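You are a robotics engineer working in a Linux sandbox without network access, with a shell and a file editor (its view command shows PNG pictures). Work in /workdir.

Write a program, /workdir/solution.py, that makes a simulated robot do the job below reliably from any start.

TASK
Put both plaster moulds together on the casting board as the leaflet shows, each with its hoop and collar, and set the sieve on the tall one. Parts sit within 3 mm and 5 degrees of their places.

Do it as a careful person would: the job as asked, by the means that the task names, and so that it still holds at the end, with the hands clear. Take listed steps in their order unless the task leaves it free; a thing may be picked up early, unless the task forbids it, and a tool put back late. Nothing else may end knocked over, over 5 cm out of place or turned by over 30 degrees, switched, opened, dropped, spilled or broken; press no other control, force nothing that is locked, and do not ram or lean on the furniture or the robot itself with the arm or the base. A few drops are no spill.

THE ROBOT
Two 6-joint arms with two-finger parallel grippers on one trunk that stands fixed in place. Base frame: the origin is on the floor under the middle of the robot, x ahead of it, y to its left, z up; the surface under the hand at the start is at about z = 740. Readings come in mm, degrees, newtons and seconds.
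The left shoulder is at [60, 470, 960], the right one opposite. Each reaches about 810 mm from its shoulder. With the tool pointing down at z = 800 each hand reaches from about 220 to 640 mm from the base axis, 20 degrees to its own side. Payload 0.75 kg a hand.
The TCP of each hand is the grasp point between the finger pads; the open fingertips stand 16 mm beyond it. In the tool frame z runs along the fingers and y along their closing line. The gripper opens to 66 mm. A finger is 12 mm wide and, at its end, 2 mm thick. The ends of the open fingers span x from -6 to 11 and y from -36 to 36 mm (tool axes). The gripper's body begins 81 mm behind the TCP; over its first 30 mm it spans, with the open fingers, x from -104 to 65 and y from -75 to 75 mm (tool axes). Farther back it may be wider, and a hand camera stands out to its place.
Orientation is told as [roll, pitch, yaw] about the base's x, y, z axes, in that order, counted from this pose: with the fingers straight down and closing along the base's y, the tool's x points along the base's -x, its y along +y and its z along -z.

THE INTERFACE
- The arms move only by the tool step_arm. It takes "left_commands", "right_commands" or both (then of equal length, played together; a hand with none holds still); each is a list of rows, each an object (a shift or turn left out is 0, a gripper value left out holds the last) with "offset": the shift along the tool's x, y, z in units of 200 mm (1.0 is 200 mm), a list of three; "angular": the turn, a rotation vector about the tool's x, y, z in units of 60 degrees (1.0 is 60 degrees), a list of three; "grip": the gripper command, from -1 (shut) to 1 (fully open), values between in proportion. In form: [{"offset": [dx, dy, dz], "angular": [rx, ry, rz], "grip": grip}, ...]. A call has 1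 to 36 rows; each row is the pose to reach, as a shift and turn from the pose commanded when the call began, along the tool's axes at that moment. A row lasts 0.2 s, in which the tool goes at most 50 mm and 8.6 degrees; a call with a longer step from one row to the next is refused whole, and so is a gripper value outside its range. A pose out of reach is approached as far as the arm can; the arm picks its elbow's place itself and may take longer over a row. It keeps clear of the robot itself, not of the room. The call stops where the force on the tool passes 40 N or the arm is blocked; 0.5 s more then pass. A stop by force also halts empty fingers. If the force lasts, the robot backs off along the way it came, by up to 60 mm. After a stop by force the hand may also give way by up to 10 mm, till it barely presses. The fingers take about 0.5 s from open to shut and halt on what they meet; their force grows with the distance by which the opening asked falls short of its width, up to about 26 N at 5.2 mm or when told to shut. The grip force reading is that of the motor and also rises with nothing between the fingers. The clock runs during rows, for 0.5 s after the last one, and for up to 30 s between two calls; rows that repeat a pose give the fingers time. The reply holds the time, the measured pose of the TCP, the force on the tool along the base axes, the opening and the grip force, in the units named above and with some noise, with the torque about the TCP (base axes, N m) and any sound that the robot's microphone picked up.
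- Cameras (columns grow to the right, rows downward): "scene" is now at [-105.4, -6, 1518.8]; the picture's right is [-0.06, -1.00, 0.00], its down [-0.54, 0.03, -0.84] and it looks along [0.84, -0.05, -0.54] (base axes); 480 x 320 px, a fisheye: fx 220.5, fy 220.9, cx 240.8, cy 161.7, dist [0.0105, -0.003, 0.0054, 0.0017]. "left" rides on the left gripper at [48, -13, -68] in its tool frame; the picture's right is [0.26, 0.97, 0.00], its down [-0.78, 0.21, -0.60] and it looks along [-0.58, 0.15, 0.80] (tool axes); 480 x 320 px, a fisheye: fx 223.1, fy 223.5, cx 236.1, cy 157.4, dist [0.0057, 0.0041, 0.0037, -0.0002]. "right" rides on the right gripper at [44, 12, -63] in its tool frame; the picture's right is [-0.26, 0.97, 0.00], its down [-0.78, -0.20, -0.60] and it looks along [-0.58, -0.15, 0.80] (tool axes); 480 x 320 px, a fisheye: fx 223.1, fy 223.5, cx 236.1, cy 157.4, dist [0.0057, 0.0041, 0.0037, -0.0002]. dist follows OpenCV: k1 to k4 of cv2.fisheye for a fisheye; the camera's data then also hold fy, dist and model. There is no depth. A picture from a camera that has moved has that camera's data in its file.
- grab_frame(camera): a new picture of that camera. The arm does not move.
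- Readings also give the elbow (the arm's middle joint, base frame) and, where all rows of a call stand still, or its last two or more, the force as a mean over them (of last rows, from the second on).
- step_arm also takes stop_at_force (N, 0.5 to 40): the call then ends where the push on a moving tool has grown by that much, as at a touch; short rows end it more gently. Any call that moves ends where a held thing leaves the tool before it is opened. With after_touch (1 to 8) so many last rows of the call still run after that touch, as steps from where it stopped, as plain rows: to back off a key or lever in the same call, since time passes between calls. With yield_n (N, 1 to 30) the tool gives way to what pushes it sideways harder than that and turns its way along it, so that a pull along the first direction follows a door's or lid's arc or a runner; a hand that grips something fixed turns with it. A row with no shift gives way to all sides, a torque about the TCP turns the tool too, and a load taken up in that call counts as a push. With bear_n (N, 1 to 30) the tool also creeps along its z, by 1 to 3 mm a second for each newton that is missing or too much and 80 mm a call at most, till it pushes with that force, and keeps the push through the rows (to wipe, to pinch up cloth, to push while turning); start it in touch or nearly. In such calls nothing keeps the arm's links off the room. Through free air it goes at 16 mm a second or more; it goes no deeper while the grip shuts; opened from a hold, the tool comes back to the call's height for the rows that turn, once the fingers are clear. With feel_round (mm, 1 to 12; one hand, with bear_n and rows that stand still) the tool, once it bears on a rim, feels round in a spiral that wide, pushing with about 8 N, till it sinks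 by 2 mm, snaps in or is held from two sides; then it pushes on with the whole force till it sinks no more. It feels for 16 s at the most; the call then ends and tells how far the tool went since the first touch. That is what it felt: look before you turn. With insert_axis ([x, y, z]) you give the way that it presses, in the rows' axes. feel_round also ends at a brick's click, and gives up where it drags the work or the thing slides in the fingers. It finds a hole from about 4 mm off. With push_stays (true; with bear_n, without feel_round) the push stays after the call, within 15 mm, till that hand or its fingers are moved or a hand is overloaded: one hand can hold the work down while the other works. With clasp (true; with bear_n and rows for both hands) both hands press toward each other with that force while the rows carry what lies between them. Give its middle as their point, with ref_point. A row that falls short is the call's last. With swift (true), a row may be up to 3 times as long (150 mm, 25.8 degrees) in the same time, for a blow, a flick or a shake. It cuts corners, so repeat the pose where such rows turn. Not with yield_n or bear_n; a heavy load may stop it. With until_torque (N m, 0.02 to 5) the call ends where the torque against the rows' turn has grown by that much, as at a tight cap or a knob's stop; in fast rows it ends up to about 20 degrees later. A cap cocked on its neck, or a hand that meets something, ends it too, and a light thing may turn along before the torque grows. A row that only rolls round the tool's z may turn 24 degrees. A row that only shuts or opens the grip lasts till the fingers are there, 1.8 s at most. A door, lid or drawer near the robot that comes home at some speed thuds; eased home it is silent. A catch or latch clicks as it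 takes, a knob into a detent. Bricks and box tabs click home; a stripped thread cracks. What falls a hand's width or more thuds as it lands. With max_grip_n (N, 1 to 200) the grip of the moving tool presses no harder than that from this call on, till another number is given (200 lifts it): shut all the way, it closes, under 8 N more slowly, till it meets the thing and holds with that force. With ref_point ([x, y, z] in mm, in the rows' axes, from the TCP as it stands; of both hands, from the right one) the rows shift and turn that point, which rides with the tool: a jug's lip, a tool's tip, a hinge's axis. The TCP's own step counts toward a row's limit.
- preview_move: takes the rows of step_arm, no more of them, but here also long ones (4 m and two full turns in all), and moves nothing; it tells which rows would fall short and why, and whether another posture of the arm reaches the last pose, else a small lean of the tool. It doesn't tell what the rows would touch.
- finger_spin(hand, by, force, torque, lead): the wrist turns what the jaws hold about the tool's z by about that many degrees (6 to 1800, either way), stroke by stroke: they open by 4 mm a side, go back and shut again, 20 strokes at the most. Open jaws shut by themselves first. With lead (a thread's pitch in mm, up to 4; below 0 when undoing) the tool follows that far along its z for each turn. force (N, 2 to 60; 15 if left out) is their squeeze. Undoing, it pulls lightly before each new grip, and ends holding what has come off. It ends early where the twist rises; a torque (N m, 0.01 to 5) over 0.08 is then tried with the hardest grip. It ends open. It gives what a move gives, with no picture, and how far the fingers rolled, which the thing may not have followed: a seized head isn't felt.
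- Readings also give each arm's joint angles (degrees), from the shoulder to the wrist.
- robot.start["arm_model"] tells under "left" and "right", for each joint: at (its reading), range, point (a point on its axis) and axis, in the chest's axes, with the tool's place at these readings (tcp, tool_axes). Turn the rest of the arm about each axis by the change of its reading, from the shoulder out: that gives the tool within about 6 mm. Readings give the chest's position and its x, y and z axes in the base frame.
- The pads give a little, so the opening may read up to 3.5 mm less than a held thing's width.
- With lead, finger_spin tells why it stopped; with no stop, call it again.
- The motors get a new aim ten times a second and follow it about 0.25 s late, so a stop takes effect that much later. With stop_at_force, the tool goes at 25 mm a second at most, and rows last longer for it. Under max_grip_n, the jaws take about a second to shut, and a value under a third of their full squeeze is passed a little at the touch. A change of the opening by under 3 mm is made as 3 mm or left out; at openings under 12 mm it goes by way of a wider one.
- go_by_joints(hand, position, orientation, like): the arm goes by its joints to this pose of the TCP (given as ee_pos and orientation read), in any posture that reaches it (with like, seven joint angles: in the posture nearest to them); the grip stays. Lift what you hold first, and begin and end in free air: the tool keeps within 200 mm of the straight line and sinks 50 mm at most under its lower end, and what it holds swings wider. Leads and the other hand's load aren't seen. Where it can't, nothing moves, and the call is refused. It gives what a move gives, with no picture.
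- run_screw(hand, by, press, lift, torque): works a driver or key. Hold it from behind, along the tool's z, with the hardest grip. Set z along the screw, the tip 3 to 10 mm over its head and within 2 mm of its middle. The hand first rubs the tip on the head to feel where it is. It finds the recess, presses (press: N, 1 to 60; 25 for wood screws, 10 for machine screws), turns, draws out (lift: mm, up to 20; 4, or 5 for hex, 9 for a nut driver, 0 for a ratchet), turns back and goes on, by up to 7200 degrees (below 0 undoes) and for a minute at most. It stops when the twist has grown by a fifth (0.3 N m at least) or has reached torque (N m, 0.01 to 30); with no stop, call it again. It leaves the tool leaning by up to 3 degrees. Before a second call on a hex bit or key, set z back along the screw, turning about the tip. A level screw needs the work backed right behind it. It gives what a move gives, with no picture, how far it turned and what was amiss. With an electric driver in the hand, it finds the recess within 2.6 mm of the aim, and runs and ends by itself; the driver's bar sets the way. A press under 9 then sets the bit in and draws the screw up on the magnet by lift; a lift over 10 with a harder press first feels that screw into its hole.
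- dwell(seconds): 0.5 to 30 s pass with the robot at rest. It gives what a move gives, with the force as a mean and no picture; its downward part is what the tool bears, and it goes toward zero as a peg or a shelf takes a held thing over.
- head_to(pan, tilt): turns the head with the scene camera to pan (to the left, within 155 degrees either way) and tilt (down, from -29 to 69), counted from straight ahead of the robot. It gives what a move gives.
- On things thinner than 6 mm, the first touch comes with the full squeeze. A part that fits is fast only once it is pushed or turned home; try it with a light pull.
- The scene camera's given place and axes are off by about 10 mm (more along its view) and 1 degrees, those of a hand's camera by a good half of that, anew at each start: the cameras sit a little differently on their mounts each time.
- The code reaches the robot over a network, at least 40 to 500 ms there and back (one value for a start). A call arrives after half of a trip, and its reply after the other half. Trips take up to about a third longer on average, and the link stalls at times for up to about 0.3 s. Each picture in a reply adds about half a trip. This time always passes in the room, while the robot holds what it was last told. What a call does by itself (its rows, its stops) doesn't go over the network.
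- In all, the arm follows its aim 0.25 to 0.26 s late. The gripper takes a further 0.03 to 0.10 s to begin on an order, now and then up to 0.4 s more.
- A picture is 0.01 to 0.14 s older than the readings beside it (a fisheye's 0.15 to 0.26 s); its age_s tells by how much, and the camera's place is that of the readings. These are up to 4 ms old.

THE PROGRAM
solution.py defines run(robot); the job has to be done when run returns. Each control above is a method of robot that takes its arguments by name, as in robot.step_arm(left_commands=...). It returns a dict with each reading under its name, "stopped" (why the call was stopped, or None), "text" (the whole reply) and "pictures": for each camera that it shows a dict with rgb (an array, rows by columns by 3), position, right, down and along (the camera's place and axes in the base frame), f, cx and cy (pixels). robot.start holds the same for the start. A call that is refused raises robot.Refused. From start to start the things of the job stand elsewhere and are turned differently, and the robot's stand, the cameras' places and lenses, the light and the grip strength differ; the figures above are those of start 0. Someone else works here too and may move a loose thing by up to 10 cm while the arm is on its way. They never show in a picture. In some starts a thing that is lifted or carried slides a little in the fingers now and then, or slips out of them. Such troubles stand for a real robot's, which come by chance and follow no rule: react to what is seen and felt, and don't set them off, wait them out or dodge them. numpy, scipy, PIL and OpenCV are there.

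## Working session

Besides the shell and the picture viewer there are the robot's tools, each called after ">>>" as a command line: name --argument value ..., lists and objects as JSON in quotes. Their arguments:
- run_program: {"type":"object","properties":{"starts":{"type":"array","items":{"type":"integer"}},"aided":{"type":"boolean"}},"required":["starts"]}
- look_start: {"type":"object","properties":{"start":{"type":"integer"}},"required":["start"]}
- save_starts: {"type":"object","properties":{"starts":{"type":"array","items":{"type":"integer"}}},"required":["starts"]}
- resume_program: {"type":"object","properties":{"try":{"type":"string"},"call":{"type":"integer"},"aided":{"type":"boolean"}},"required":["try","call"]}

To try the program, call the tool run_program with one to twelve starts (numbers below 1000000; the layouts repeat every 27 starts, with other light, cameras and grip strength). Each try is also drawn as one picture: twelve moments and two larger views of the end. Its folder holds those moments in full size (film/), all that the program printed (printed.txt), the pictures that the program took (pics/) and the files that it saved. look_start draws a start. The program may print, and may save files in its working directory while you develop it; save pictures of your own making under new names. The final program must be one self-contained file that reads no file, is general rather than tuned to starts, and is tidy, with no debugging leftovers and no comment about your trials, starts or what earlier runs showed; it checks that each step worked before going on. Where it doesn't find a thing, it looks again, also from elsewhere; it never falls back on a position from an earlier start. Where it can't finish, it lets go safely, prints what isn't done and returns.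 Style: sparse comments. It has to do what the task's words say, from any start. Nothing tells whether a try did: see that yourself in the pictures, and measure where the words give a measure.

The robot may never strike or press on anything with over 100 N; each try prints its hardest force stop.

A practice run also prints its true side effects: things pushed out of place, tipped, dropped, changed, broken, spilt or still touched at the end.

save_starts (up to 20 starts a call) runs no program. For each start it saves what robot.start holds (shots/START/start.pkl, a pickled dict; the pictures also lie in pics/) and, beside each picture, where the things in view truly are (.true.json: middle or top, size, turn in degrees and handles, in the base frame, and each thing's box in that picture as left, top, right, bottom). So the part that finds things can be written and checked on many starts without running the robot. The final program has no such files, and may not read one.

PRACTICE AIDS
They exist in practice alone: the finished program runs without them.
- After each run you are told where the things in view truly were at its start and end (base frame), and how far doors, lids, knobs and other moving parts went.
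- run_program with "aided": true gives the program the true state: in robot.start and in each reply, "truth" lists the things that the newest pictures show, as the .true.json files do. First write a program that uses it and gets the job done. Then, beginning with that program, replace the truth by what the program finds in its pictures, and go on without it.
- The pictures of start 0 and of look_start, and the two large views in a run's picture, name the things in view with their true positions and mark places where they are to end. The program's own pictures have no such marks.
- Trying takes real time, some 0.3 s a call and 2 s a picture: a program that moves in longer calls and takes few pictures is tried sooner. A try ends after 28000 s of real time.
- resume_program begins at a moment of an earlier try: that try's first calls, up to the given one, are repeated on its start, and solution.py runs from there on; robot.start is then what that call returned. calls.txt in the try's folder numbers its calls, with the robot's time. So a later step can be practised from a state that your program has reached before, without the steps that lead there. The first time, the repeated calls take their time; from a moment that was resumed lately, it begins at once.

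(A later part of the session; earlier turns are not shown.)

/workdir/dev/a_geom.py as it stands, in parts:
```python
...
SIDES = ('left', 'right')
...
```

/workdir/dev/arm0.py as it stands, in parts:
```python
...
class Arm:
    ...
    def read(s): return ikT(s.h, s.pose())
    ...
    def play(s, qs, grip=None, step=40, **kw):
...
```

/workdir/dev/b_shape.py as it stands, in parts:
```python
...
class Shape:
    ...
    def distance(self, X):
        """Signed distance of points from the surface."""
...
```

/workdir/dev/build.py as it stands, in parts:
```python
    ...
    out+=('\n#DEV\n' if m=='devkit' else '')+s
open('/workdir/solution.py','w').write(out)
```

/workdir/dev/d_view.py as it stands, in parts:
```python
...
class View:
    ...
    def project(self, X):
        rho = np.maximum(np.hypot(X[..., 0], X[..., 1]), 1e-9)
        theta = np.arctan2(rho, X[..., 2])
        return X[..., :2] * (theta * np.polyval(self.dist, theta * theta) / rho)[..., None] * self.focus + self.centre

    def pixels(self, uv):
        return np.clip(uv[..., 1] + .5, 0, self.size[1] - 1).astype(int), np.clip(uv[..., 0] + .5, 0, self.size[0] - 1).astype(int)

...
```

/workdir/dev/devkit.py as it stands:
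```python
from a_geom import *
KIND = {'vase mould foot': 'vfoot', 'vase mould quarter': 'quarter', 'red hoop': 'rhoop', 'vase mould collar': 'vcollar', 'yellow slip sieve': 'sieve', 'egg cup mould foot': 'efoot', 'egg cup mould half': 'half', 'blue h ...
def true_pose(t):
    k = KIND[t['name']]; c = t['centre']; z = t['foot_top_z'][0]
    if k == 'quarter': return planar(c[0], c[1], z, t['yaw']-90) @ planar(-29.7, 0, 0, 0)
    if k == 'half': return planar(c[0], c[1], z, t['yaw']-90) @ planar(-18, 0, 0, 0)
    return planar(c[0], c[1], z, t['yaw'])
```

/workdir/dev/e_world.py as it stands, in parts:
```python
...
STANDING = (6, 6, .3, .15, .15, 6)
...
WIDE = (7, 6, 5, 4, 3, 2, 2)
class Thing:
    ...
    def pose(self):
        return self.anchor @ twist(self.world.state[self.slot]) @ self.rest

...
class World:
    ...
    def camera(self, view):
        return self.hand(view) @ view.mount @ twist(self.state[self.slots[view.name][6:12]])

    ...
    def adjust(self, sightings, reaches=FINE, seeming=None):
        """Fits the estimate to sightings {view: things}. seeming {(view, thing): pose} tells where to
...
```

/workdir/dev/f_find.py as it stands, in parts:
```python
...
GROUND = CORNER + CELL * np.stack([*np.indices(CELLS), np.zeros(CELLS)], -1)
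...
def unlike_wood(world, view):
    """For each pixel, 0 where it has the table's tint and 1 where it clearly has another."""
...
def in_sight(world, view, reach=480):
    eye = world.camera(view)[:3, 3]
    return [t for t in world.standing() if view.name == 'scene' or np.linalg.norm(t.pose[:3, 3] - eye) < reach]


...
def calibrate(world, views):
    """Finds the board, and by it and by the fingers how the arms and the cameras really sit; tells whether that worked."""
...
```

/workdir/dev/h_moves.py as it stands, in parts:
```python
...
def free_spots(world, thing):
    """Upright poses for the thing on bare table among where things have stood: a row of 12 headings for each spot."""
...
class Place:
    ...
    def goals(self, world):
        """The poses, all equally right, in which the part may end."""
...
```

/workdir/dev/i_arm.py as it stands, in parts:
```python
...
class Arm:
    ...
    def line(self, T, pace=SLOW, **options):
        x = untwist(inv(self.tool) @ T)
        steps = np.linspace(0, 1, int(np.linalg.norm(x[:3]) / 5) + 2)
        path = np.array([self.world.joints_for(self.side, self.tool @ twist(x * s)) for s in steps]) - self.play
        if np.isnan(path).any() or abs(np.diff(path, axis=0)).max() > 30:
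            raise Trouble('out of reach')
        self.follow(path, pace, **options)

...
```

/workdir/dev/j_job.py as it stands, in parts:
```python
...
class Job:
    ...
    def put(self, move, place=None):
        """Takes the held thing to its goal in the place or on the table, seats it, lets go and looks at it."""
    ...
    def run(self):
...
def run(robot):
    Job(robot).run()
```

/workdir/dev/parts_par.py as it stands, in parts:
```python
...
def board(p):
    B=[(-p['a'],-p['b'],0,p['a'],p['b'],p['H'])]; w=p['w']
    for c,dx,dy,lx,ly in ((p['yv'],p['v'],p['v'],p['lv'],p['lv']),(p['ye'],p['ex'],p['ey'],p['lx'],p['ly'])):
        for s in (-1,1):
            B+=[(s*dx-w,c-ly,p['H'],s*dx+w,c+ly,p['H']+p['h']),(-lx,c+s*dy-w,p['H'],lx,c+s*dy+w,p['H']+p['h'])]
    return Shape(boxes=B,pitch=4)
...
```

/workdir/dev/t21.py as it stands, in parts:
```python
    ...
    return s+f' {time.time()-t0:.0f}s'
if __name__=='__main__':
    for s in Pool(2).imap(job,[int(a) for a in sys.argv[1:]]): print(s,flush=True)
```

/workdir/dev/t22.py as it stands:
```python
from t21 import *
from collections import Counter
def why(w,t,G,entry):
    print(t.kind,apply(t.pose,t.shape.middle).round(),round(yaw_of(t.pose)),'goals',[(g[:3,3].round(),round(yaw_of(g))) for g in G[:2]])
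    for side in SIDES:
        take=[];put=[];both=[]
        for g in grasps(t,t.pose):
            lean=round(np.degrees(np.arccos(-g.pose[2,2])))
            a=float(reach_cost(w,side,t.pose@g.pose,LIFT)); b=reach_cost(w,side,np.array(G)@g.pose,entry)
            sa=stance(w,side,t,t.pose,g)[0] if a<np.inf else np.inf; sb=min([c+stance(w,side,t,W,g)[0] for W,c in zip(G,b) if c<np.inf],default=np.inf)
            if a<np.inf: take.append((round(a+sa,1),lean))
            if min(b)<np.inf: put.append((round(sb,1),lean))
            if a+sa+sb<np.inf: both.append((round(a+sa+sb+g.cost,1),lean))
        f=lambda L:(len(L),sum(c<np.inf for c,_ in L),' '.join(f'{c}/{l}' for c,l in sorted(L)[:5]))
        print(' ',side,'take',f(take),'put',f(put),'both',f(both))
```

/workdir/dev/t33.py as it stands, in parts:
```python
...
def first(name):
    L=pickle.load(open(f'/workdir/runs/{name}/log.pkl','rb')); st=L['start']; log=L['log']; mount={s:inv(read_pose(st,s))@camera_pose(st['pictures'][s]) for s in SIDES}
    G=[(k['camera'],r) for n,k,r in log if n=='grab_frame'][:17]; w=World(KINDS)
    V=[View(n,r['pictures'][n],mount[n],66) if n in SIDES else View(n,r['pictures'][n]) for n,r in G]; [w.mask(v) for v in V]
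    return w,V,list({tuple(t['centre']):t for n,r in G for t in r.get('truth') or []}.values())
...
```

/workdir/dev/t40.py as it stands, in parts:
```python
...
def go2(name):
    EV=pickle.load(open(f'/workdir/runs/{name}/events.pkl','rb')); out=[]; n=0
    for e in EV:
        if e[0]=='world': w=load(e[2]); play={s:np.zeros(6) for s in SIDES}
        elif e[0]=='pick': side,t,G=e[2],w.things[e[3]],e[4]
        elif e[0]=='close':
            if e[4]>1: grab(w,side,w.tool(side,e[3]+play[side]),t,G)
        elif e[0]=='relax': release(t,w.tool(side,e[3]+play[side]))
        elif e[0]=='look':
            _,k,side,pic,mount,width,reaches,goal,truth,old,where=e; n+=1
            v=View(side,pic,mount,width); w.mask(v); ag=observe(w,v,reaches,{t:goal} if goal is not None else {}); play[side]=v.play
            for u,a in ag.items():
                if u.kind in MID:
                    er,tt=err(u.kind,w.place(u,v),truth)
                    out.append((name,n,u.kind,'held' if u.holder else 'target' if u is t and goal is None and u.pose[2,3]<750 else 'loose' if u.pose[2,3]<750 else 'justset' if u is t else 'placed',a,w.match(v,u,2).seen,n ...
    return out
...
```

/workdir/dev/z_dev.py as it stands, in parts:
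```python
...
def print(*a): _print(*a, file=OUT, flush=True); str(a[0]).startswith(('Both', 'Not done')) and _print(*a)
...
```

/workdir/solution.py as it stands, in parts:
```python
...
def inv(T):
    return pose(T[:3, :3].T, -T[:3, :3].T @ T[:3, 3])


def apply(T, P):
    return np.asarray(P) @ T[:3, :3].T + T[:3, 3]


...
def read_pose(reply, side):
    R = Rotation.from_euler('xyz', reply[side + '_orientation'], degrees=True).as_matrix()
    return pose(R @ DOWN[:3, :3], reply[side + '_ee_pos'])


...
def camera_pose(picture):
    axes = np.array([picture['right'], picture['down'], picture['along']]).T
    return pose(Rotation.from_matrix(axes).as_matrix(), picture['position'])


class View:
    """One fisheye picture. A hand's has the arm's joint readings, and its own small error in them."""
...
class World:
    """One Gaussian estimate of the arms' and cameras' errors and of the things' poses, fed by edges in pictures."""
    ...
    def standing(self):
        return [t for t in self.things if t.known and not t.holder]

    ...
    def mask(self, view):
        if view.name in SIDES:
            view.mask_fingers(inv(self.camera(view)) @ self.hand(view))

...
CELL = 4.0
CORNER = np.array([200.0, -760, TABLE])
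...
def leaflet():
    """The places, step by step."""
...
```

```bash
cd /workdir/dev; cat > replay.py <<'EOF'
"""Replays a run with its own solution.py and dumps snaps.pkl (world before each advance)."""
import sys,pickle,types,os,copy,numpy as np,io,contextlib
class End(BaseException): pass
def replay(name):
    d=f'/workdir/runs/{name}'; L=pickle.load(open(d+'/log.pkl','rb')); src=open(d+'/solution.py').read(); src=src.split('#DEV')[0]
    M=types.ModuleType('old'); exec(compile(src,'old','exec'),M.__dict__)
    class R:
        start=L['start']; Refused=type('Refused',(Exception,),{}); k=0
        def __getattr__(s,n):
            def f(**kw):
                if R.k>=len(L['log']): raise End
                nm,k0,rep=L['log'][R.k]
                if nm!=n: print(name,'DIVERGED at',R.k,nm,n,file=sys.stderr); raise End
                R.k+=1; return rep
            return f
    SN=[]
    def snap(job):
        w = job.world
        return dict(state=w.state.copy(), cov=w.cov.copy(), things=[(t.kind, t.known, t.holder, getattr(t, 'anchor', None), getattr(t, 'rest', None)) for t in w.things], clutter=w.clutter.astype(np.float16), bare=w.bare.astype(np.float16), failed=list(w.failed),
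            arms={s: (a.joints.copy(), a.play.copy(), a.width) for s, a in job.arms.items()}, placed=[p.thing and w.things.index(p.thing) for p in job.places], hints=list(job.hints))
    old=M.Job.advance
    def adv(job):
        if job.world.clutter is not None:
            if SN and SN[-1][0]==R.k and len(SN)>1 and SN[-2][0]==R.k and not job.unstaged and R.k>=len(L['log'])-12: raise End
            SN.append((R.k,snap(job)))
        return old(job)
    M.Job.advance=adv
    try:
        with contextlib.redirect_stdout(io.StringIO()) as o: M.Job(R()).run()
    except End: pass
    except Exception as e: print(name,repr(e))
    pickle.dump(list(dict(SN).items()),open(d+'/snaps.pkl','wb')); print(name,len(SN),R.k,len(L['log']),flush=True)
if __name__=='__main__':
    from multiprocessing import Pool
    Pool(2).map(replay,sys.argv[1:],1)
EOF
cat > ld.py <<'EOF'
"""Loads a snapshot of a run into the current modules."""
from j_job import *
from devkit import *
import pickle,glob,sys,time
np.set_printoptions(suppress=True,linewidth=200,precision=1)
@functools.cache
def files(run):
    d=glob.glob(f'/workdir/runs/{run}*')[0]; return pickle.load(open(d+'/log.pkl','rb')),pickle.load(open(d+'/snaps.pkl','rb'))
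def load(run,call=10**6):
    L,S=files(run); k,s=[x for x in S if x[0]<=call][-1]
    w=World([t[0] for t in s['things']]); w.state,w.mean,w.cov=s['state'].copy(),s['state'].copy(),s['cov'].copy(); w.posterior=w.cov
    for t,(_,kn,h,a,r) in zip(w.things,s['things']): t.known,t.holder,t.anchor,t.rest=kn,h,a,r
    w.clutter,w.bare,w.failed=s['clutter'].astype(float),s['bare'].astype(float),list(s['failed'])
    places=[p for st in leaflet() for p in st]
    for p,i in zip(places,s['placed']): p.thing=i and w.things[i]; p.checked=bool(i)
    return w,places,s,k
def views_of(run,w,a,b):
    L,_=files(run); V=[]
    for k in range(a,min(b,len(L['log']))):
        n,kw,rep=L['log'][k]
        if n=='grab_frame':
            c=kw['camera']; pic=rep['pictures'][c]
            v=View(c,pic) if c=='scene' else View(c,pic,inv(read_pose(L['start'],c))@camera_pose(L['start']['pictures'][c]),L['log'][k-1][2][c+'_grip_width'])
            v.k=k; w.mask(v); V.append(v)
    return V
def truth(run,call):
    L,_=files(run); T={}
    return next((rep['truth'] for _,_,rep in L['log'][:call][::-1] if rep.get('truth')),None)
def plan_img(w,name='/workdir/tmp/a.png',s=3):
    im=np.dstack([np.clip(w.clutter*3,0,200),np.clip(w.bare*3,0,200),np.clip(w.clutter*3,0,200)]).astype(np.uint8); im=cv2.resize(im,None,fx=s,fy=s,interpolation=cv2.INTER_NEAREST)
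    for t in w.standing():
        for p in (apply(t.pose,t.shape.points)-CORNER)[:,1::-1]/CELL*s: cv2.circle(im,tuple(p.astype(int).tolist()),0,(0,0,255),-1)
    im=np.ascontiguousarray(im[::-1,::-1]); cv2.imwrite(name,im); return im
EOF
export OMP_NUM_THREADS=1 OPENBLAS_NUM_THREADS=1; (time python3 replay.py 025_start37 025_start38 025_start19 025_start34 025_start39 025_start28) > /workdir/tmp/replay.txt 2>&1 &
python3 summ.py 025
```

```text
== 025_start19
 SEARCH[(sieve,False)] |118:vfL20 |159:efR10 |205:haR5 |247:haR5 step_arm stopped in row 12 (right hand): the held thing left the tool; the comma <<the right arm was stopped (stopped in row 12 (right hand): the held thing left the tool; t>> SEARCH[(half,(([270.,-278.,756.]),86)),(sieve,False)] |323:quL25 |364:quL30 |405:quL10 |446:quL15 <<found no way to bring the egg cup half>> SEARCH[(sieve,False)] <<found no way to bring the egg cup half>> SEARCH[(sieve,False)] <<found no way to bring the egg cup half>> SEARCH[(sieve,False)] <<found no way to bring the egg cup half>> SEARCH[(sieve,False)] <<found no way to bring the egg cup half>> SEARCH[(sieve,False)] <<found no way to bring the egg cup half>> <<Not done: egg cup half, blue hoop, red hoop, egg cup collar, vase collar, sieve>> END 1846s real 1596
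== 025_start26
 |61:vfL30 LOSTvfoot <<the vfoot is not where it was>> SEARCH[(vfoot,(([579.,299.,755.]),0))] |129:vfL30 x |182:efR40_ E[0.9, 4.6, 0.6, -0.1, -0.1, -0.2] tilt0 |224:efR15 |266:haR20 |306:haR10 |353:quL40 |392:quR35 |433:quL25 x x x x <<the quarter does not go in>>_ Iqu0.0,qu0.0 |542:quL30 |581:quL25 |622:bhR15 step_arm stopped in row 7 (right hand): the held thing left the tool; the comman <<the right arm was stopped (stopped in row 7 (right hand): the held thing left the tool; th>> SEARCH[(bhoop,(([690.,-499.,746.]),1))] |695:bhR20_ |742:bhR5 |787:rhL20_ |829:rhL25 |872:ecR10 |913:vcL25 |954:siR40? Isi0.6 Ibh0.34,ec0.29 Irh0.13,si0.44 <<Both moulds are together, with the sieve on the tall one.>> END 2039s real 1870
== 025_start28
 |61:quL35c_ E[4.8, 3.8, -0.1, 0.1, 0.4, -0.2] tilt0 |102:vfL15 |144:efR0 LOSTefoot <<the efoot is not where it was>> SEARCH[(efoot,(([417.,-261.,756.]),1))] |214:efR25 |253:haR25 step_arm stopped in row 8 (right hand): the held thing left the tool; the comman <<the right arm was stopped (stopped in row 8 (right hand): the held thing left the tool; th>> SEARCH[(half,(([461.,-402.,771.]),0))] |329:haR0_ |372:haR30 |416:haR5_ E[3.6, -2.0, 0.4, 0.0, 0.1, 0.5] tilt0 |454:haR25 |493:quL20 |533:quL15 |578:quL10 |624:quL45_ |665:quL10 |704:bhR20_ |742:bhR0_ |782:bhR25 step_arm None ["right hand out of reach, approached as far as the arm can: row 8 <<the right arm was stopped (short of its aim)>> |790:bhR25 |834:rhL10 |881:ecR30 step_arm None ["right hand out of reach, approached as far as the arm can: row 8 <<the right arm was stopped (short of its aim)>> |891:ecR30 |932:vcL15 |978:siR5_ |1018:siL15 Ibh0.18,ec0.53 Irh0.25,si0.45 <<Both moulds are together, with the sieve on the tall one.>> END 1988s real 1857
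== 025_start32
 |61:vfL30 |100:efR30 |140:haR25 x |195:haR20 |236:quL40 |274:quL30 |313:quL30 |355:quL25 |395:bhR15_ |437:bhR25 |487:rhL30 |532:ecR25 |573:vcL30 |618:siR10_ |658:siL30? Isi0.72 Ibh0.47,ec0.35 Irh0.41,si0.63 <<Both moulds are together, with the sieve on the tall one.>> END 1644s real 1521
== 025_start34
 |61:quL30c step_arm stopped in row 9 (left hand): the held thing left the tool; the command <<the left arm was stopped (stopped in row 9 (left hand): the held thing left the tool; the >> SEARCH[(quarter,(([858.,577.,795.]),8))] |135:vfL10 |184:efR10 |229:haR10 |269:haR10 |312:quL10 |352:quL20 |393:quL5? Iqu0.0 <<found no way to bring the vase quarter>> <<Not done: vase quarter, blue hoop, red hoop, egg cup collar, vase collar, sieve>> END 908s real 1000
== 025_start37
 |61:vfL15 LOSTvfoot <<the vfoot is not where it was>> SEARCH[(vfoot,(([529.,261.,756.]),0))] |131:vfL10 |174:efR5 |214:haR10 LOSTquarter x SEARCH[(quarter,(([319.,-109.,793.]),0))] |323:haR15? Iha0.0 |378:quL25 |415:quL15 |457:quL10 <<found no way to bring the vase quarter>> <<Not done: vase quarter, blue hoop, red hoop, egg cup collar, vase collar, sieve>> END 1038s real 1389
== 025_start38
 |61:vfL20 |104:efR15 |148:haR20 |193:haR30_ |231:haR15 |271:quL25 |312:quL25 |356:quL20 |397:quL15 |446:bhR15 <<found no way to bring the red hoop>> <<Not done: red hoop, egg cup collar, vase collar, sieve>> END 929s real 1030
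== 025_start39
 |61:ecL20_ |101:vfL5 |142:efR25 |187:haL20 |226:haR20 |269:quL5 |308:quL5 |349:quL0 |393:quL0 |431:bhR20 x <<solution.py:328: RuntimeWarning: invalid value encountered in cast>> <<cv2.fillConvexPoly(clear, cv2.convexHull(np.vstack(pair).astype(np.int32)), 0)>> <<solution.py:319: RuntimeWarning: invalid value encountered in cast>> <<return np.clip(uv[..., 1] + .5, 0, self.size[1] - 1).astype(int), np.clip(uv[..., 0] + .5,>> <<self.points, uv, self.normals, spacing, self.index = view.outline(shape, T, others, masked>> <<~~~~~~~~~~~~^^^^^^^^^^^^^^^^^^^^^^^^^^>> <<File "solution.py", line 348, in outline>> <<index = index[self.clear[self.pixels(self.project(apply(T, P[index])))]]>> <<~~~~~~~~~~^^^^^^^^^^^^^^^^^^^^^^^^^^^^^^^^^^^^^^^^^^^^^^^>> <<IndexError: index -9223372036854775808 is out of bounds for axis 0 with size 320>> END 989s real 1019
```

View /workdir/runs/025_start19/film.png

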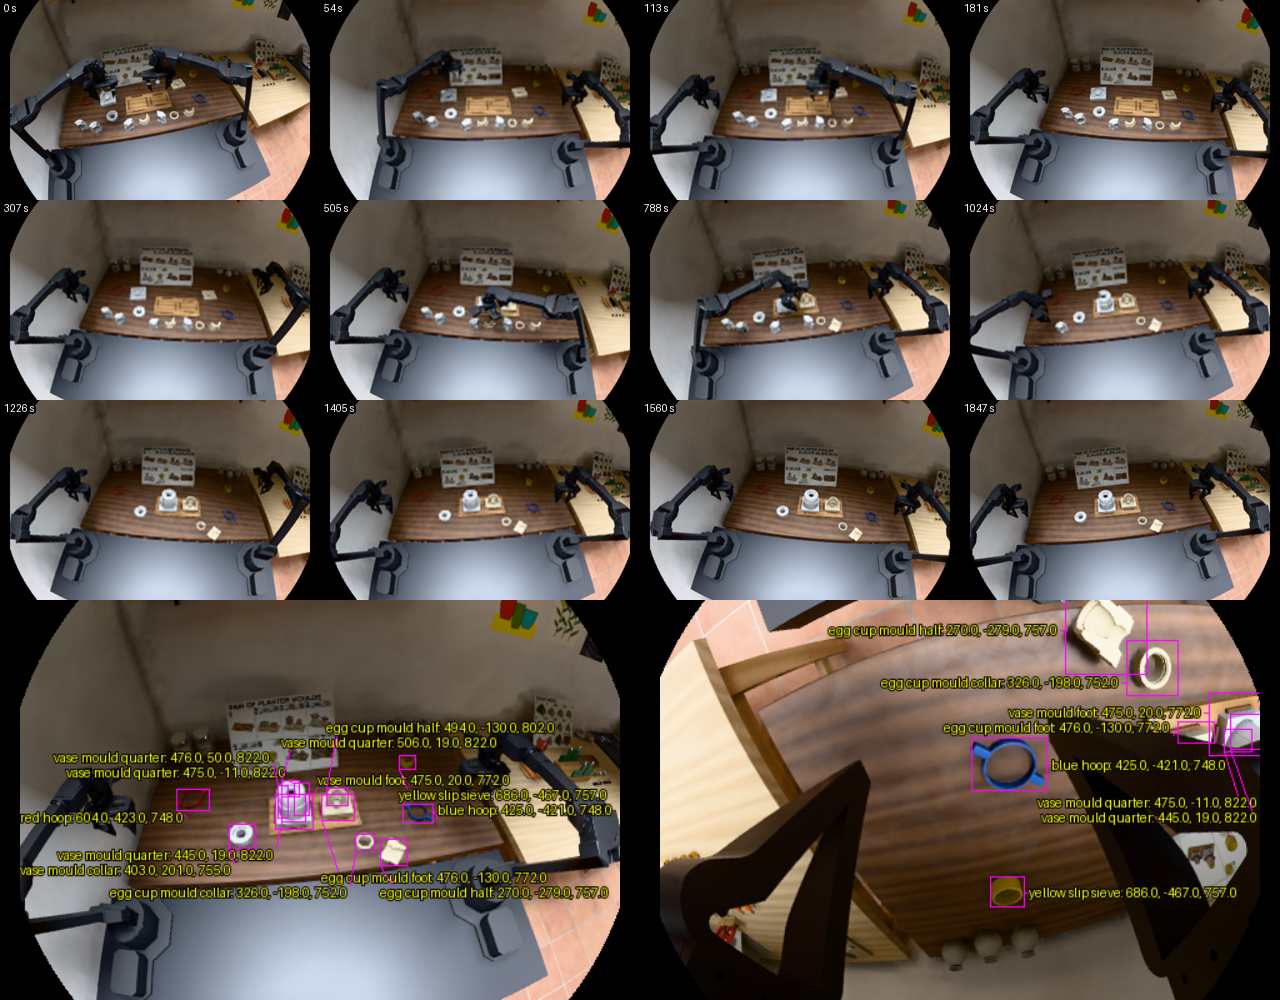

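```bash
sleep 420; cat /workdir/tmp/replay.txt
```

```text
025_start38 25 489 490
025_start37 28 498 499
025_start19 35 777 777
025_start34 26 442 444
old:328: RuntimeWarning: invalid value encountered in cast
old:319: RuntimeWarning: invalid value encountered in cast
025_start39 IndexError('index -9223372036854775808 is out of bounds for axis 0 with size 320')
025_start39 22 478 478
```

```bash
cd /workdir/dev; export OMP_NUM_THREADS=1 OPENBLAS_NUM_THREADS=1; cat > t42.py <<'EOF'
from ld import *
import t22
ims=[]
for run,kind in (('025_start37','quarter'),('025_start38','rhoop')):
    w,places,s,k=load(run); print(run,k,'failed',len(w.failed))
    p=next(p for p in places if p.kind==kind and not p.thing); t=next(t for t in w.parts if t.kind==kind and all(t is not q.thing for q in places))
    t22.why(w,t,p.goals(w),p.entry); print('free',len(free_spots(w,t)))
    ims.append(plan_img(w,s=2))
    for h in SIDES: print(w.state[w.slots[h]])
cv2.imwrite('/workdir/tmp/a.png',np.vstack(ims))
EOF
python3 t42.py
```

```text
025_start37 498 failed 1
quarter [422. 395. 793.] -131 goals [(array([474.,  73., 772.]), 90)]
  left take (302, np.int64(2), '0.1/50 0.1/50 inf/0 inf/0 inf/0') put (206, np.int64(144), '0.1/10 0.1/10 0.1/10 0.1/10 0.1/15') both (0, 0, '')
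  right take (0, 0, '') put (13, np.int64(0), 'inf/40 inf/40 inf/45 inf/45 inf/45') both (0, 0, '')
free 150
[ 0.2  0.1 -0.   0.1  0.2 -5.8 -0.3 -1.1 -2.1 -0.1  0.5 -0.2 -2.1  1.6 -0.5]
[-1.  -0.1 -0.7  4.4  1.4 -0.9 -0.1 -4.1 -5.5 -0.  -0.4  0.3  1.4 -1.8 -2.6]
025_start38 489 failed 0
rhoop [719. 491. 748.] 57 goals [(array([526.,  68., 830.]), 90), (array([526.,  68., 830.]), -90)]
  left take (97, 0, 'inf/15 inf/15 inf/15 inf/20 inf/20') put (502, np.int64(22), '0.1/30 0.1/30 0.1/35 0.1/35 0.1/40') both (0, 0, '')
  right take (0, 0, '') put (96, np.int64(6), '0.7/45 0.7/45 1.1/40 1.1/40 2.4/35') both (0, 0, '')
free 35
[ 0.4 -0.   0.1 -1.3 -0.5  5.2  0.8  5.2 10.6  0.1  0.  -0.5 -1.1  0.2  0.5]
[-0.2  0.1 -0.2  0.1  1.1  3.5  3.3  7.5 -3.  -0.3 -0.3  0.3  2.4 -0.7 -0.4]
```

View /workdir/tmp/a.png

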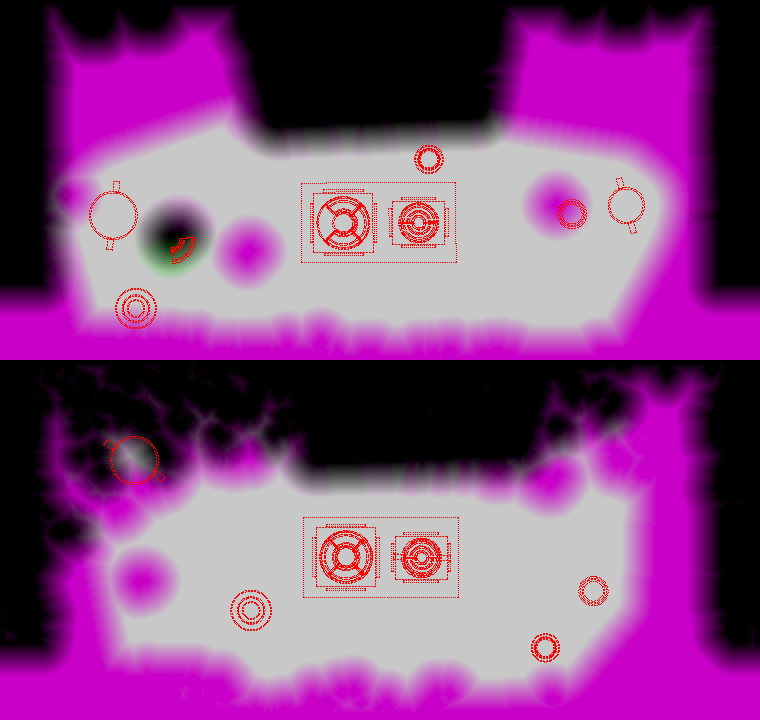

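```bash
cd /workdir/dev; export OMP_NUM_THREADS=1 OPENBLAS_NUM_THREADS=1; cat > t43.py <<'EOF'
from ld import *
run=sys.argv[1]; w,places,s,k=load(run,int(sys.argv[2])); V=views_of(run,w,max(k-int(sys.argv[3]),0),k); V=V[-17:]; print([v.k for v in V])
ims=[]
for i in map(int,sys.argv[4:]):
    v=V[i]; a=np.clip(255*(v.rgb/255)**.7,0,255).astype(np.uint8)[...,::-1]; b=np.dstack([(unlike_wood(w,v)*v.clear*255).astype(np.uint8)]*3)
    ims.append(np.hstack([a,b])[:,:] if v.name=='scene' else np.hstack([a[::-1,::-1],b[::-1,::-1]]))
cv2.imwrite('/workdir/tmp/a.png',np.vstack(ims))
EOF
python3 t43.py 025_start38 61 61 0 5 7
```

```text
[6, 10, 13, 16, 20, 23, 26, 29, 32, 37, 40, 43, 47, 50, 53, 56, 59]
```

View /workdir/tmp/a.png

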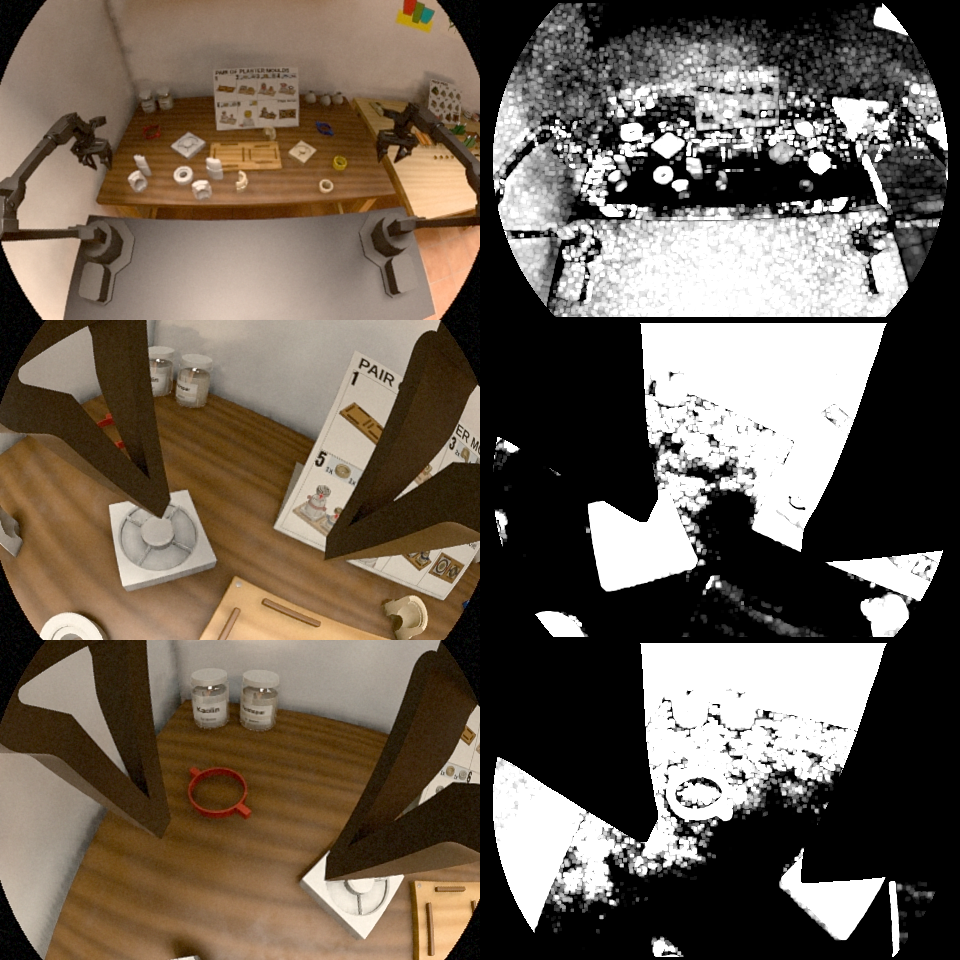

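```bash
cd /workdir/dev; cat t38.py; cat t33.py; cat sw.py; ls /workdir/runs; ls /workdir/tmp | head -50; cat /workdir/tmp/replay.txt
```

```text
from t33 import *
ims=[]
for a in sys.argv[1:]:
    w,V,T=first(a); w,plays=pickle.load(open(f'/workdir/tmp/w_{a}.pkl','rb'))
    for v,p in zip(V,plays): v.play=p; w.mask(v)
    total,count=np.zeros((2,*CELLS),np.float32)
    for view in V:
        back, clear = inv(w.camera(view)), view.clear.astype(np.uint8)
        for thing in w.standing(): cv2.fillConvexPoly(clear, cv2.convexHull(view.project(apply(back @ thing.pose, thing.shape.points)).astype(np.int32)), 0)
        at = view.pixels(view.project(apply(back, GROUND).astype(np.float32))); total += unlike_wood(w, view)[at] * clear[at]; count += clear[at]
    im=np.stack([np.clip(count*30,0,255)*0,np.clip((count-total)*40,0,255),np.clip(total/(count+.1)*255,0,255)],-1).astype(np.uint8); im[total/(count+.1)>.7,0]=255
    im=cv2.resize(im,None,fx=2,fy=2,interpolation=0)[::-1,::-1].copy(); cv2.putText(im,a,(3,18),0,.6,(255,255,255),1); ims.append(im)
cv2.imwrite('/workdir/tmp/a.png',np.vstack([np.hstack(ims[i:i+2]) for i in range(0,len(ims),2)]))
from sw import *
import glob
KINDS=['board','fingers','fingers']+[p.kind for s in leaflet() for p in s]
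def first(name):
    L=pickle.load(open(f'/workdir/runs/{name}/log.pkl','rb')); st=L['start']; log=L['log']; mount={s:inv(read_pose(st,s))@camera_pose(st['pictures'][s]) for s in SIDES}
    G=[(k['camera'],r) for n,k,r in log if n=='grab_frame'][:17]; w=World(KINDS)
    V=[View(n,r['pictures'][n],mount[n],66) if n in SIDES else View(n,r['pictures'][n]) for n,r in G]; [w.mask(v) for v in V]
    return w,V,list({tuple(t['centre']):t for n,r in G for t in r.get('truth') or []}.values())
def report(name,w,T,things,t0):
    s=f'{name} {time.time()-t0:.0f}s '
    for t in things:
        if not t.known: s+=f' MISS {t.kind}'; continue
        e,tt=err(t.kind,t.pose,T); bad=abs(e[:3]).max()>6 or abs(e[4])>6 or tt<20 and abs(e[3])>6
        s+=f' {t.kind[:2]}{t.merit:.2f}'+(f' {"BAD" if bad else ""}{e}' if bad or tt>20 else '')
    fal=[d for d in DBG if min(np.linalg.norm(d[3]-x['centre'])+99*(KIND.get(x['name'])!=d[2])+abs(d[4]-x['tilt'])/4 for x in T)>14]
    return s+' | best false '+str(sorted([(float(d[1]),d[2],d[4]) for d in fal])[-2:])
def go(a):
    DBG.clear(); t0=time.time()
    if ':' in a:
        name,i=a.split(':'); k,w,V,T=sweeps(name)[int(i)]; miss=[t for t in w.things if not t.known]; find(w,V,True); return report(a,w,T,miss,t0)
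    w,V,T=first(a); calibrate(w,V); find(w,V,False); w.commit(); pickle.dump((w,[v.play for v in V]),open(f'/workdir/tmp/w_{a}.pkl','wb')); return report(a,w,T,w.things[3:],t0)
if __name__=='__main__':
    from multiprocessing import Pool
    for s in Pool(2).imap(go,sys.argv[1:]): print(s,flush=True)
"""Sweeps of logged runs: views + the world before/after."""
from est import *
def sweeps(name):
    L=pickle.load(open(f'/workdir/runs/{name}/log.pkl','rb')); EV=pickle.load(open(f'/workdir/runs/{name}/events.pkl','rb')); st=L['start']; log=L['log']
    mount={s:inv(read_pose(st,s))@camera_pose(st['pictures'][s]) for s in SIDES}; out=[]
    for e in EV:
        if e[0]=='world':
            ks=[k for k in range(e[1]) if log[k][0]=='grab_frame'][-17:]; w=load(e[2]); V=[]
            for k in ks:
                n=log[k][1]['camera']; p=log[k][2]['pictures'][n]; V.append(View(n,p,mount[n],66) if n in SIDES else View(n,p)); w.mask(V[-1])
            T={tuple(t['centre']):t for k in ks for t in log[k][2].get('truth') or []}
            out.append((e[1],w,V,list(T.values())))
    return out
002_start1
004_start0
005_start0
006_start0
006_start1
007_start0
007_start10
007_start3
008_start0
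009_start109
009_start110
009_start112
009_start113
009_start116
009_start118
009_start127
009_start128
010_start101
010_start112
010_start113
010_start127
011_start19
012_start19
013_start19
014_start19
014_start3
015_start19
015_start3
016_start19
017_start22
017_start23
017_start3
018_start3
019_start3
020_start23
020_start3
021_start3
022_start3
023_start30
023_start33
023_start34
023_start37
023_start38
023_start42
023_start46
023_start49
024_start30
024_start33
024_start34
024_start49
025_start19
025_start26
025_start28
025_start32
025_start34
025_start37
025_start38
025_start39
023_start33.png
023_start37.png
023_start38.png
023_start42.png
a.png
ag.pkl
b.png
est_023_start30.txt
est_023_start33.txt
est_023_start34.txt
est_023_start37.txt
est_023_start38.txt
est_023_start46.txt
est_023_start49.txt
f_bhoop.png
f_ecollar.png
f_efoot.png
f_half.png
f_quarter.png
f_sieve.png
f_vfoot.png
p.txt
replay.txt
s0_left.png
s0_right.png
s0_scene.png
s1_left.png
s1_right.png
s1_scene.png
sc0.pkl
sc0b.pkl
sc3.pkl
sc3b.pkl
scenes.pkl
scenes0.png
scenes1.png
scenes2.png
w_020_start23.pkl
w_023_start30.pkl
w_023_start33.pkl
w_023_start34.pkl
w_023_start37.pkl
w_023_start38.pkl
w_023_start42.pkl
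w_023_start46.pkl
w_023_start49.pkl
025_start38 25 489 490
025_start37 28 498 499
025_start19 35 777 777
025_start34 26 442 444
old:328: RuntimeWarning: invalid value encountered in cast
old:319: RuntimeWarning: invalid value encountered in cast
025_start39 IndexError('index -9223372036854775808 is out of bounds for axis 0 with size 320')
025_start39 22 478 478
```

```bash
cd /workdir/dev; export OMP_NUM_THREADS=1 OPENBLAS_NUM_THREADS=1; cat > ds.py <<'EOF'
"""Survey data set: calibrated world + views + truth."""
from ld import *
import os
KINDS=['board','fingers','fingers']+[p.kind for s in leaflet() for p in s]
SETS='010_start101 010_start112 010_start113 010_start127 017_start22 020_start23 020_start3 023_start30 023_start33 023_start34 023_start37 023_start38 023_start42 023_start46 023_start49 025_start19 025_start26 025_start28 025_start32 025_start39'.split()
def raw(name):
    L=pickle.load(open(f'/workdir/runs/{name}/log.pkl','rb')); st=L['start']; log=L['log']; mount={s:inv(read_pose(st,s))@camera_pose(st['pictures'][s]) for s in SIDES}
    G=[(k['camera'],r) for n,k,r in log if n=='grab_frame'][:17]
    return [(n,r['pictures'][n],mount.get(n)) for n,r in G],list({tuple(t['centre']):t for n,r in G for t in r.get('truth') or []}.values())
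def make(name):
    f=f'/workdir/tmp/ds_{name}.pkl'
    if not os.path.exists(f):
        G,T=raw(name); w=World(KINDS); V=[View(n,p,m,66) if n in SIDES else View(n,p) for n,p,m in G]; [w.mask(v) for v in V]
        ok=calibrate(w,V)
        pickle.dump((G,T,ok,w.state,w.mean,w.cov,w.posterior,[(t.known,t.holder,getattr(t,'anchor',None),getattr(t,'rest',None)) for t in w.things],[v.play for v in V]),open(f,'wb'))
    G,T,ok,state,mean,cov,post,things,plays=pickle.load(open(f,'rb')); w=World(KINDS); w.state,w.mean,w.cov,w.posterior=state,mean,cov,post
    for t,x in zip(w.things,things): t.known,t.holder,t.anchor,t.rest=x
    V=[View(n,p,m,66) if n in SIDES else View(n,p) for n,p,m in G]
    for v,p in zip(V,plays): v.play=p; w.mask(v)
    return w,V,T
def put_truth(w,T):
    for x in T:
        if x['name'] in KIND:
            t=next((t for t in w.parts if t.kind==KIND[x['name']] and not t.known),None)
            if t: t.put(true_pose(x),STANDING)
def _m(n):
    try: w,V,T=make(n); return n,len(V),sum(t['name'] in KIND for t in T),w.board.pose[:2,3].round()
    except Exception as e: return n,repr(e)
if __name__=='__main__':
    from multiprocessing import Pool
    for r in Pool(2).imap(_m,sys.argv[1:] or SETS): print(r,flush=True)
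EOF
time python3 ds.py; cat /workdir/tmp/replay.txt | tail -5
```

```text
('010_start101', "ValueError('too many values to unpack (expected 3)')")
('010_start112', "ValueError('too many values to unpack (expected 3)')")
('010_start113', "ValueError('too many values to unpack (expected 3)')")
('010_start127', "ValueError('too many values to unpack (expected 3)')")
('017_start22', 17, 13, array([476., -50.]))
('020_start23', 17, 13, array([476.,   0.]))
('020_start3', 17, 13, array([479., -51.]))
('023_start30', 17, 13, array([478., -52.]))
('023_start33', 17, 13, array([478.,  -2.]))
('023_start34', 17, 13, array([478.,   2.]))
('023_start37', 17, 13, array([474.,   2.]))
('023_start38', 17, 13, array([525.,  -2.]))
('023_start42', 17, 13, array([526.,   1.]))
('023_start46', 17, 13, array([474., -49.]))
('023_start49', 17, 13, array([476., -50.]))
('025_start19', 17, 13, array([476., -49.]))
('025_start26', 17, 13, array([529., -50.]))
('025_start28', 17, 13, array([533.,  47.]))
('025_start32', 17, 13, array([574.,  -3.]))
('025_start39', 17, 13, array([479.,  98.]))
025_start34 26 442 444
old:328: RuntimeWarning: invalid value encountered in cast
old:319: RuntimeWarning: invalid value encountered in cast
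025_start39 IndexError('index -9223372036854775808 is out of bounds for axis 0 with size 320')
025_start39 22 478 478
real	0m57.931s
user	1m12.952s
sys	0m2.485s
```

```bash
cd /workdir/dev; export OMP_NUM_THREADS=1 OPENBLAS_NUM_THREADS=1; sed -i "s/010_start101 010_start112 010_start113 010_start127 //" ds.py; cat > t44.py <<'EOF'
from ds import *
COL=dict(wood=(40,90,160),back=(0,200,255),vfoot=(255,255,255),quarter=(255,255,255),vcollar=(255,255,255),efoot=(170,255,170),half=(170,255,170),ecollar=(170,255,170),sieve=(0,255,0),rhoop=(0,0,255),bhoop=(255,80,0),leaf=(255,0,255))
def samples(name):
    w,V,T=make(name); put_truth(w,T); w.adjust({v:in_sight(w,v) for v in V},WIDE); bx,by=w.board.pose[:2,3]; out=[]
    G=GROUND[::3,::3].reshape(-1,3); X,Y=G[:,0]-bx,G[:,1]-by
    sets=dict(wood=G[(abs(X)<190)&(abs(Y)<560)],back=G[(X>190)&(X<270)&(abs(Y)>330)&(abs(Y)<560)],leaf=G[(X>290)&(X<330)&(abs(Y)<100)])
    for v in V:
        back=inv(w.camera(v)); L=np.log(cv2.GaussianBlur(v.rgb,(0,0),.8)+4); clear=v.clear.astype(np.uint8); d={}
        for t in w.standing(): cv2.fillConvexPoly(clear,cv2.convexHull(v.project(apply(back@t.pose,t.shape.points)).astype(np.int32)),0)
        clear=cv2.erode(clear,np.ones((7,7),np.uint8))>0
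        for k,P in sets.items(): at=v.pixels(v.project(apply(back,P))); d[k]=L[at][clear[at]]
        for t in w.parts:
            P=t.shape.solid[np.argsort(t.shape.distance(t.shape.solid))[:150]]
            at=v.pixels(v.project(apply(back@t.pose,P))); d[t.kind]=np.vstack([d.get(t.kind,np.zeros((0,3))),L[at][v.clear[at]]])
        out.append((v.name,d))
    return out
if __name__=='__main__':
    from multiprocessing import Pool
    R=dict(zip(SETS,Pool(2).map(samples,SETS))); pickle.dump(R,open('/workdir/tmp/col.pkl','wb'))
    ims=[]
    for n,out in R.items():
        im=np.zeros((300,300,3),np.uint8); cv2.line(im,(0,120),(300,120),(70,70,70)); cv2.line(im,(170,0),(170,300),(70,70,70))
        for k in COL:
            for cam,d in out:
                if cam=='scene' or len(d['wood'])<30: continue
                x=d[k]-np.median(d['wood'],0); u,v=x[:,0]-x[:,1],x[:,1]-x[:,2]
                im[np.clip(120-v*130,0,299).astype(int),np.clip(170+u*260,0,299).astype(int)]=COL[k]
        cv2.putText(im,n[9:],(3,18),0,.6,(255,255,255),1); ims.append(im)
    cv2.imwrite('/workdir/tmp/a.png',np.vstack([np.hstack(ims[i:i+4]) for i in range(0,16,4)]))
EOF
time python3 t44.py
```

```text
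real	0m39.379s
user	0m53.673s
sys	0m0.179s
```

View /workdir/tmp/a.png

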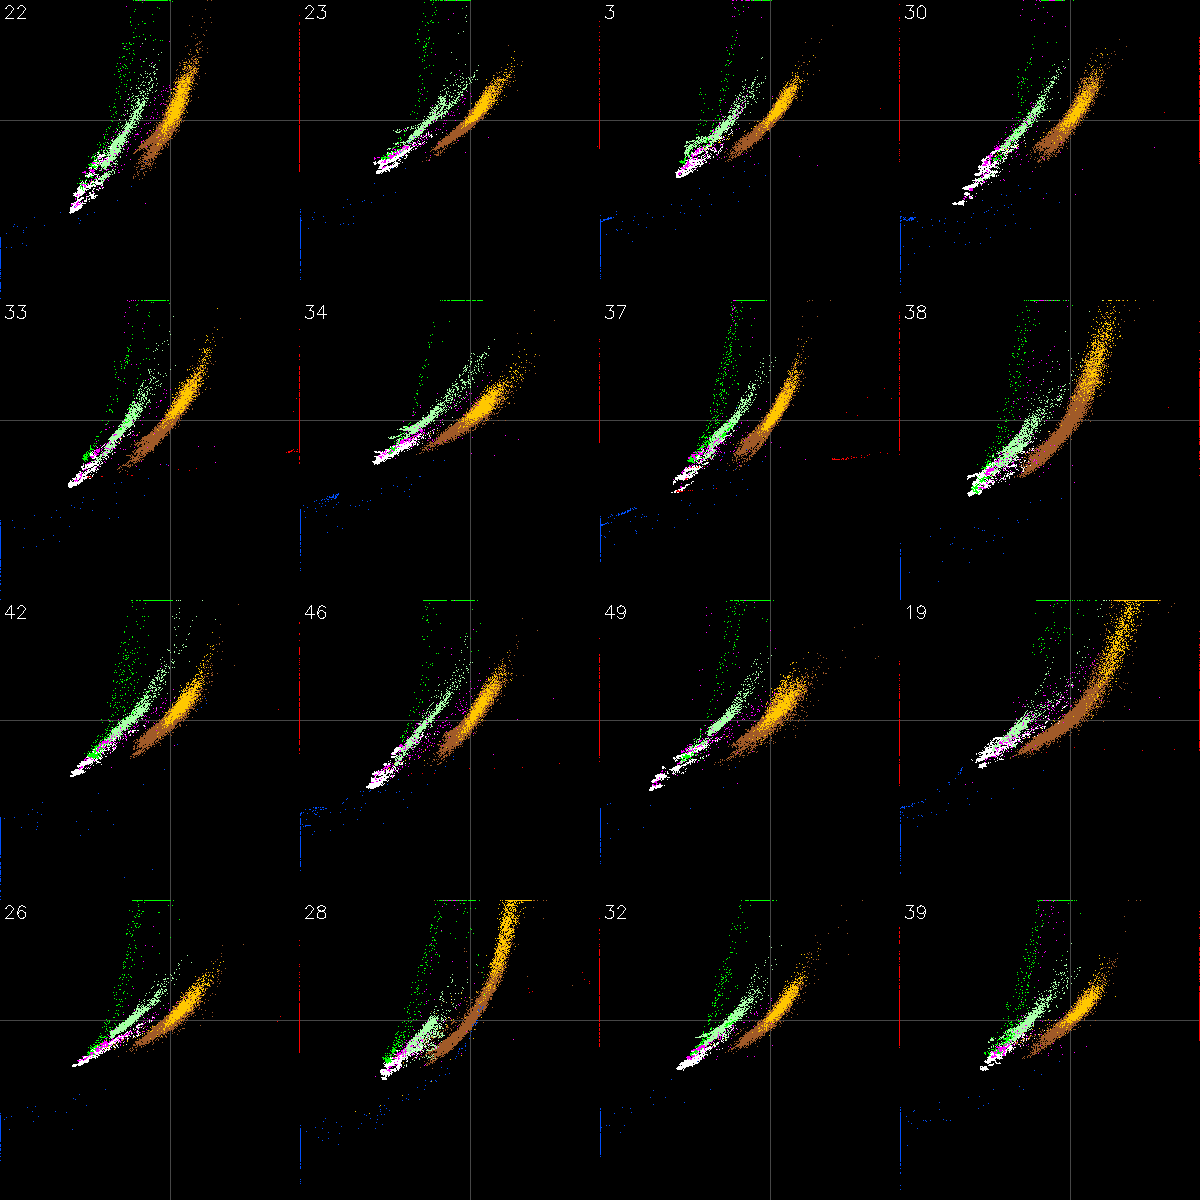

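```bash
cd /workdir/dev; export OMP_NUM_THREADS=1 OPENBLAS_NUM_THREADS=1; cat > t45.py <<'EOF'
from t44 import *
R=pickle.load(open('/workdir/tmp/col.pkl','rb')); ims=[]
sc='scene' in sys.argv
for n,out in R.items():
    im=np.zeros((300,300,3),np.uint8); cv2.line(im,(0,150),(300,150),(70,70,70)); cv2.line(im,(190,0),(190,300),(70,70,70))
    for k in COL:
        for cam,d in out:
            if (cam=='scene')!=sc or len(d['wood'])<30: continue
            f=lambda x:(lambda c:np.c_[c[:,0]/c[:,1],c[:,2]/c[:,1]])(np.exp(x)-4+2)
            m=np.median(f(d['wood']),0); x=f(d[k]); u,v=x[:,0]/m[0]-1,x[:,1]-m[1]
            im[np.clip(150+v*260,0,299).astype(int),np.clip(190+u*400,0,299).astype(int)]=COL[k]
            if k=='wood' and cam=='left': mm=m
    cv2.putText(im,n[9:]+str(m.round(2).tolist())[:0]+' %.2f %.2f'%tuple(m),(3,18),0,.6,(255,255,255),1); ims.append(im)
cv2.imwrite('/workdir/tmp/a.png',np.vstack([np.hstack(ims[i:i+4]) for i in range(0,16,4)]))
EOF
python3 t45.py
```

```text
(no output)
```

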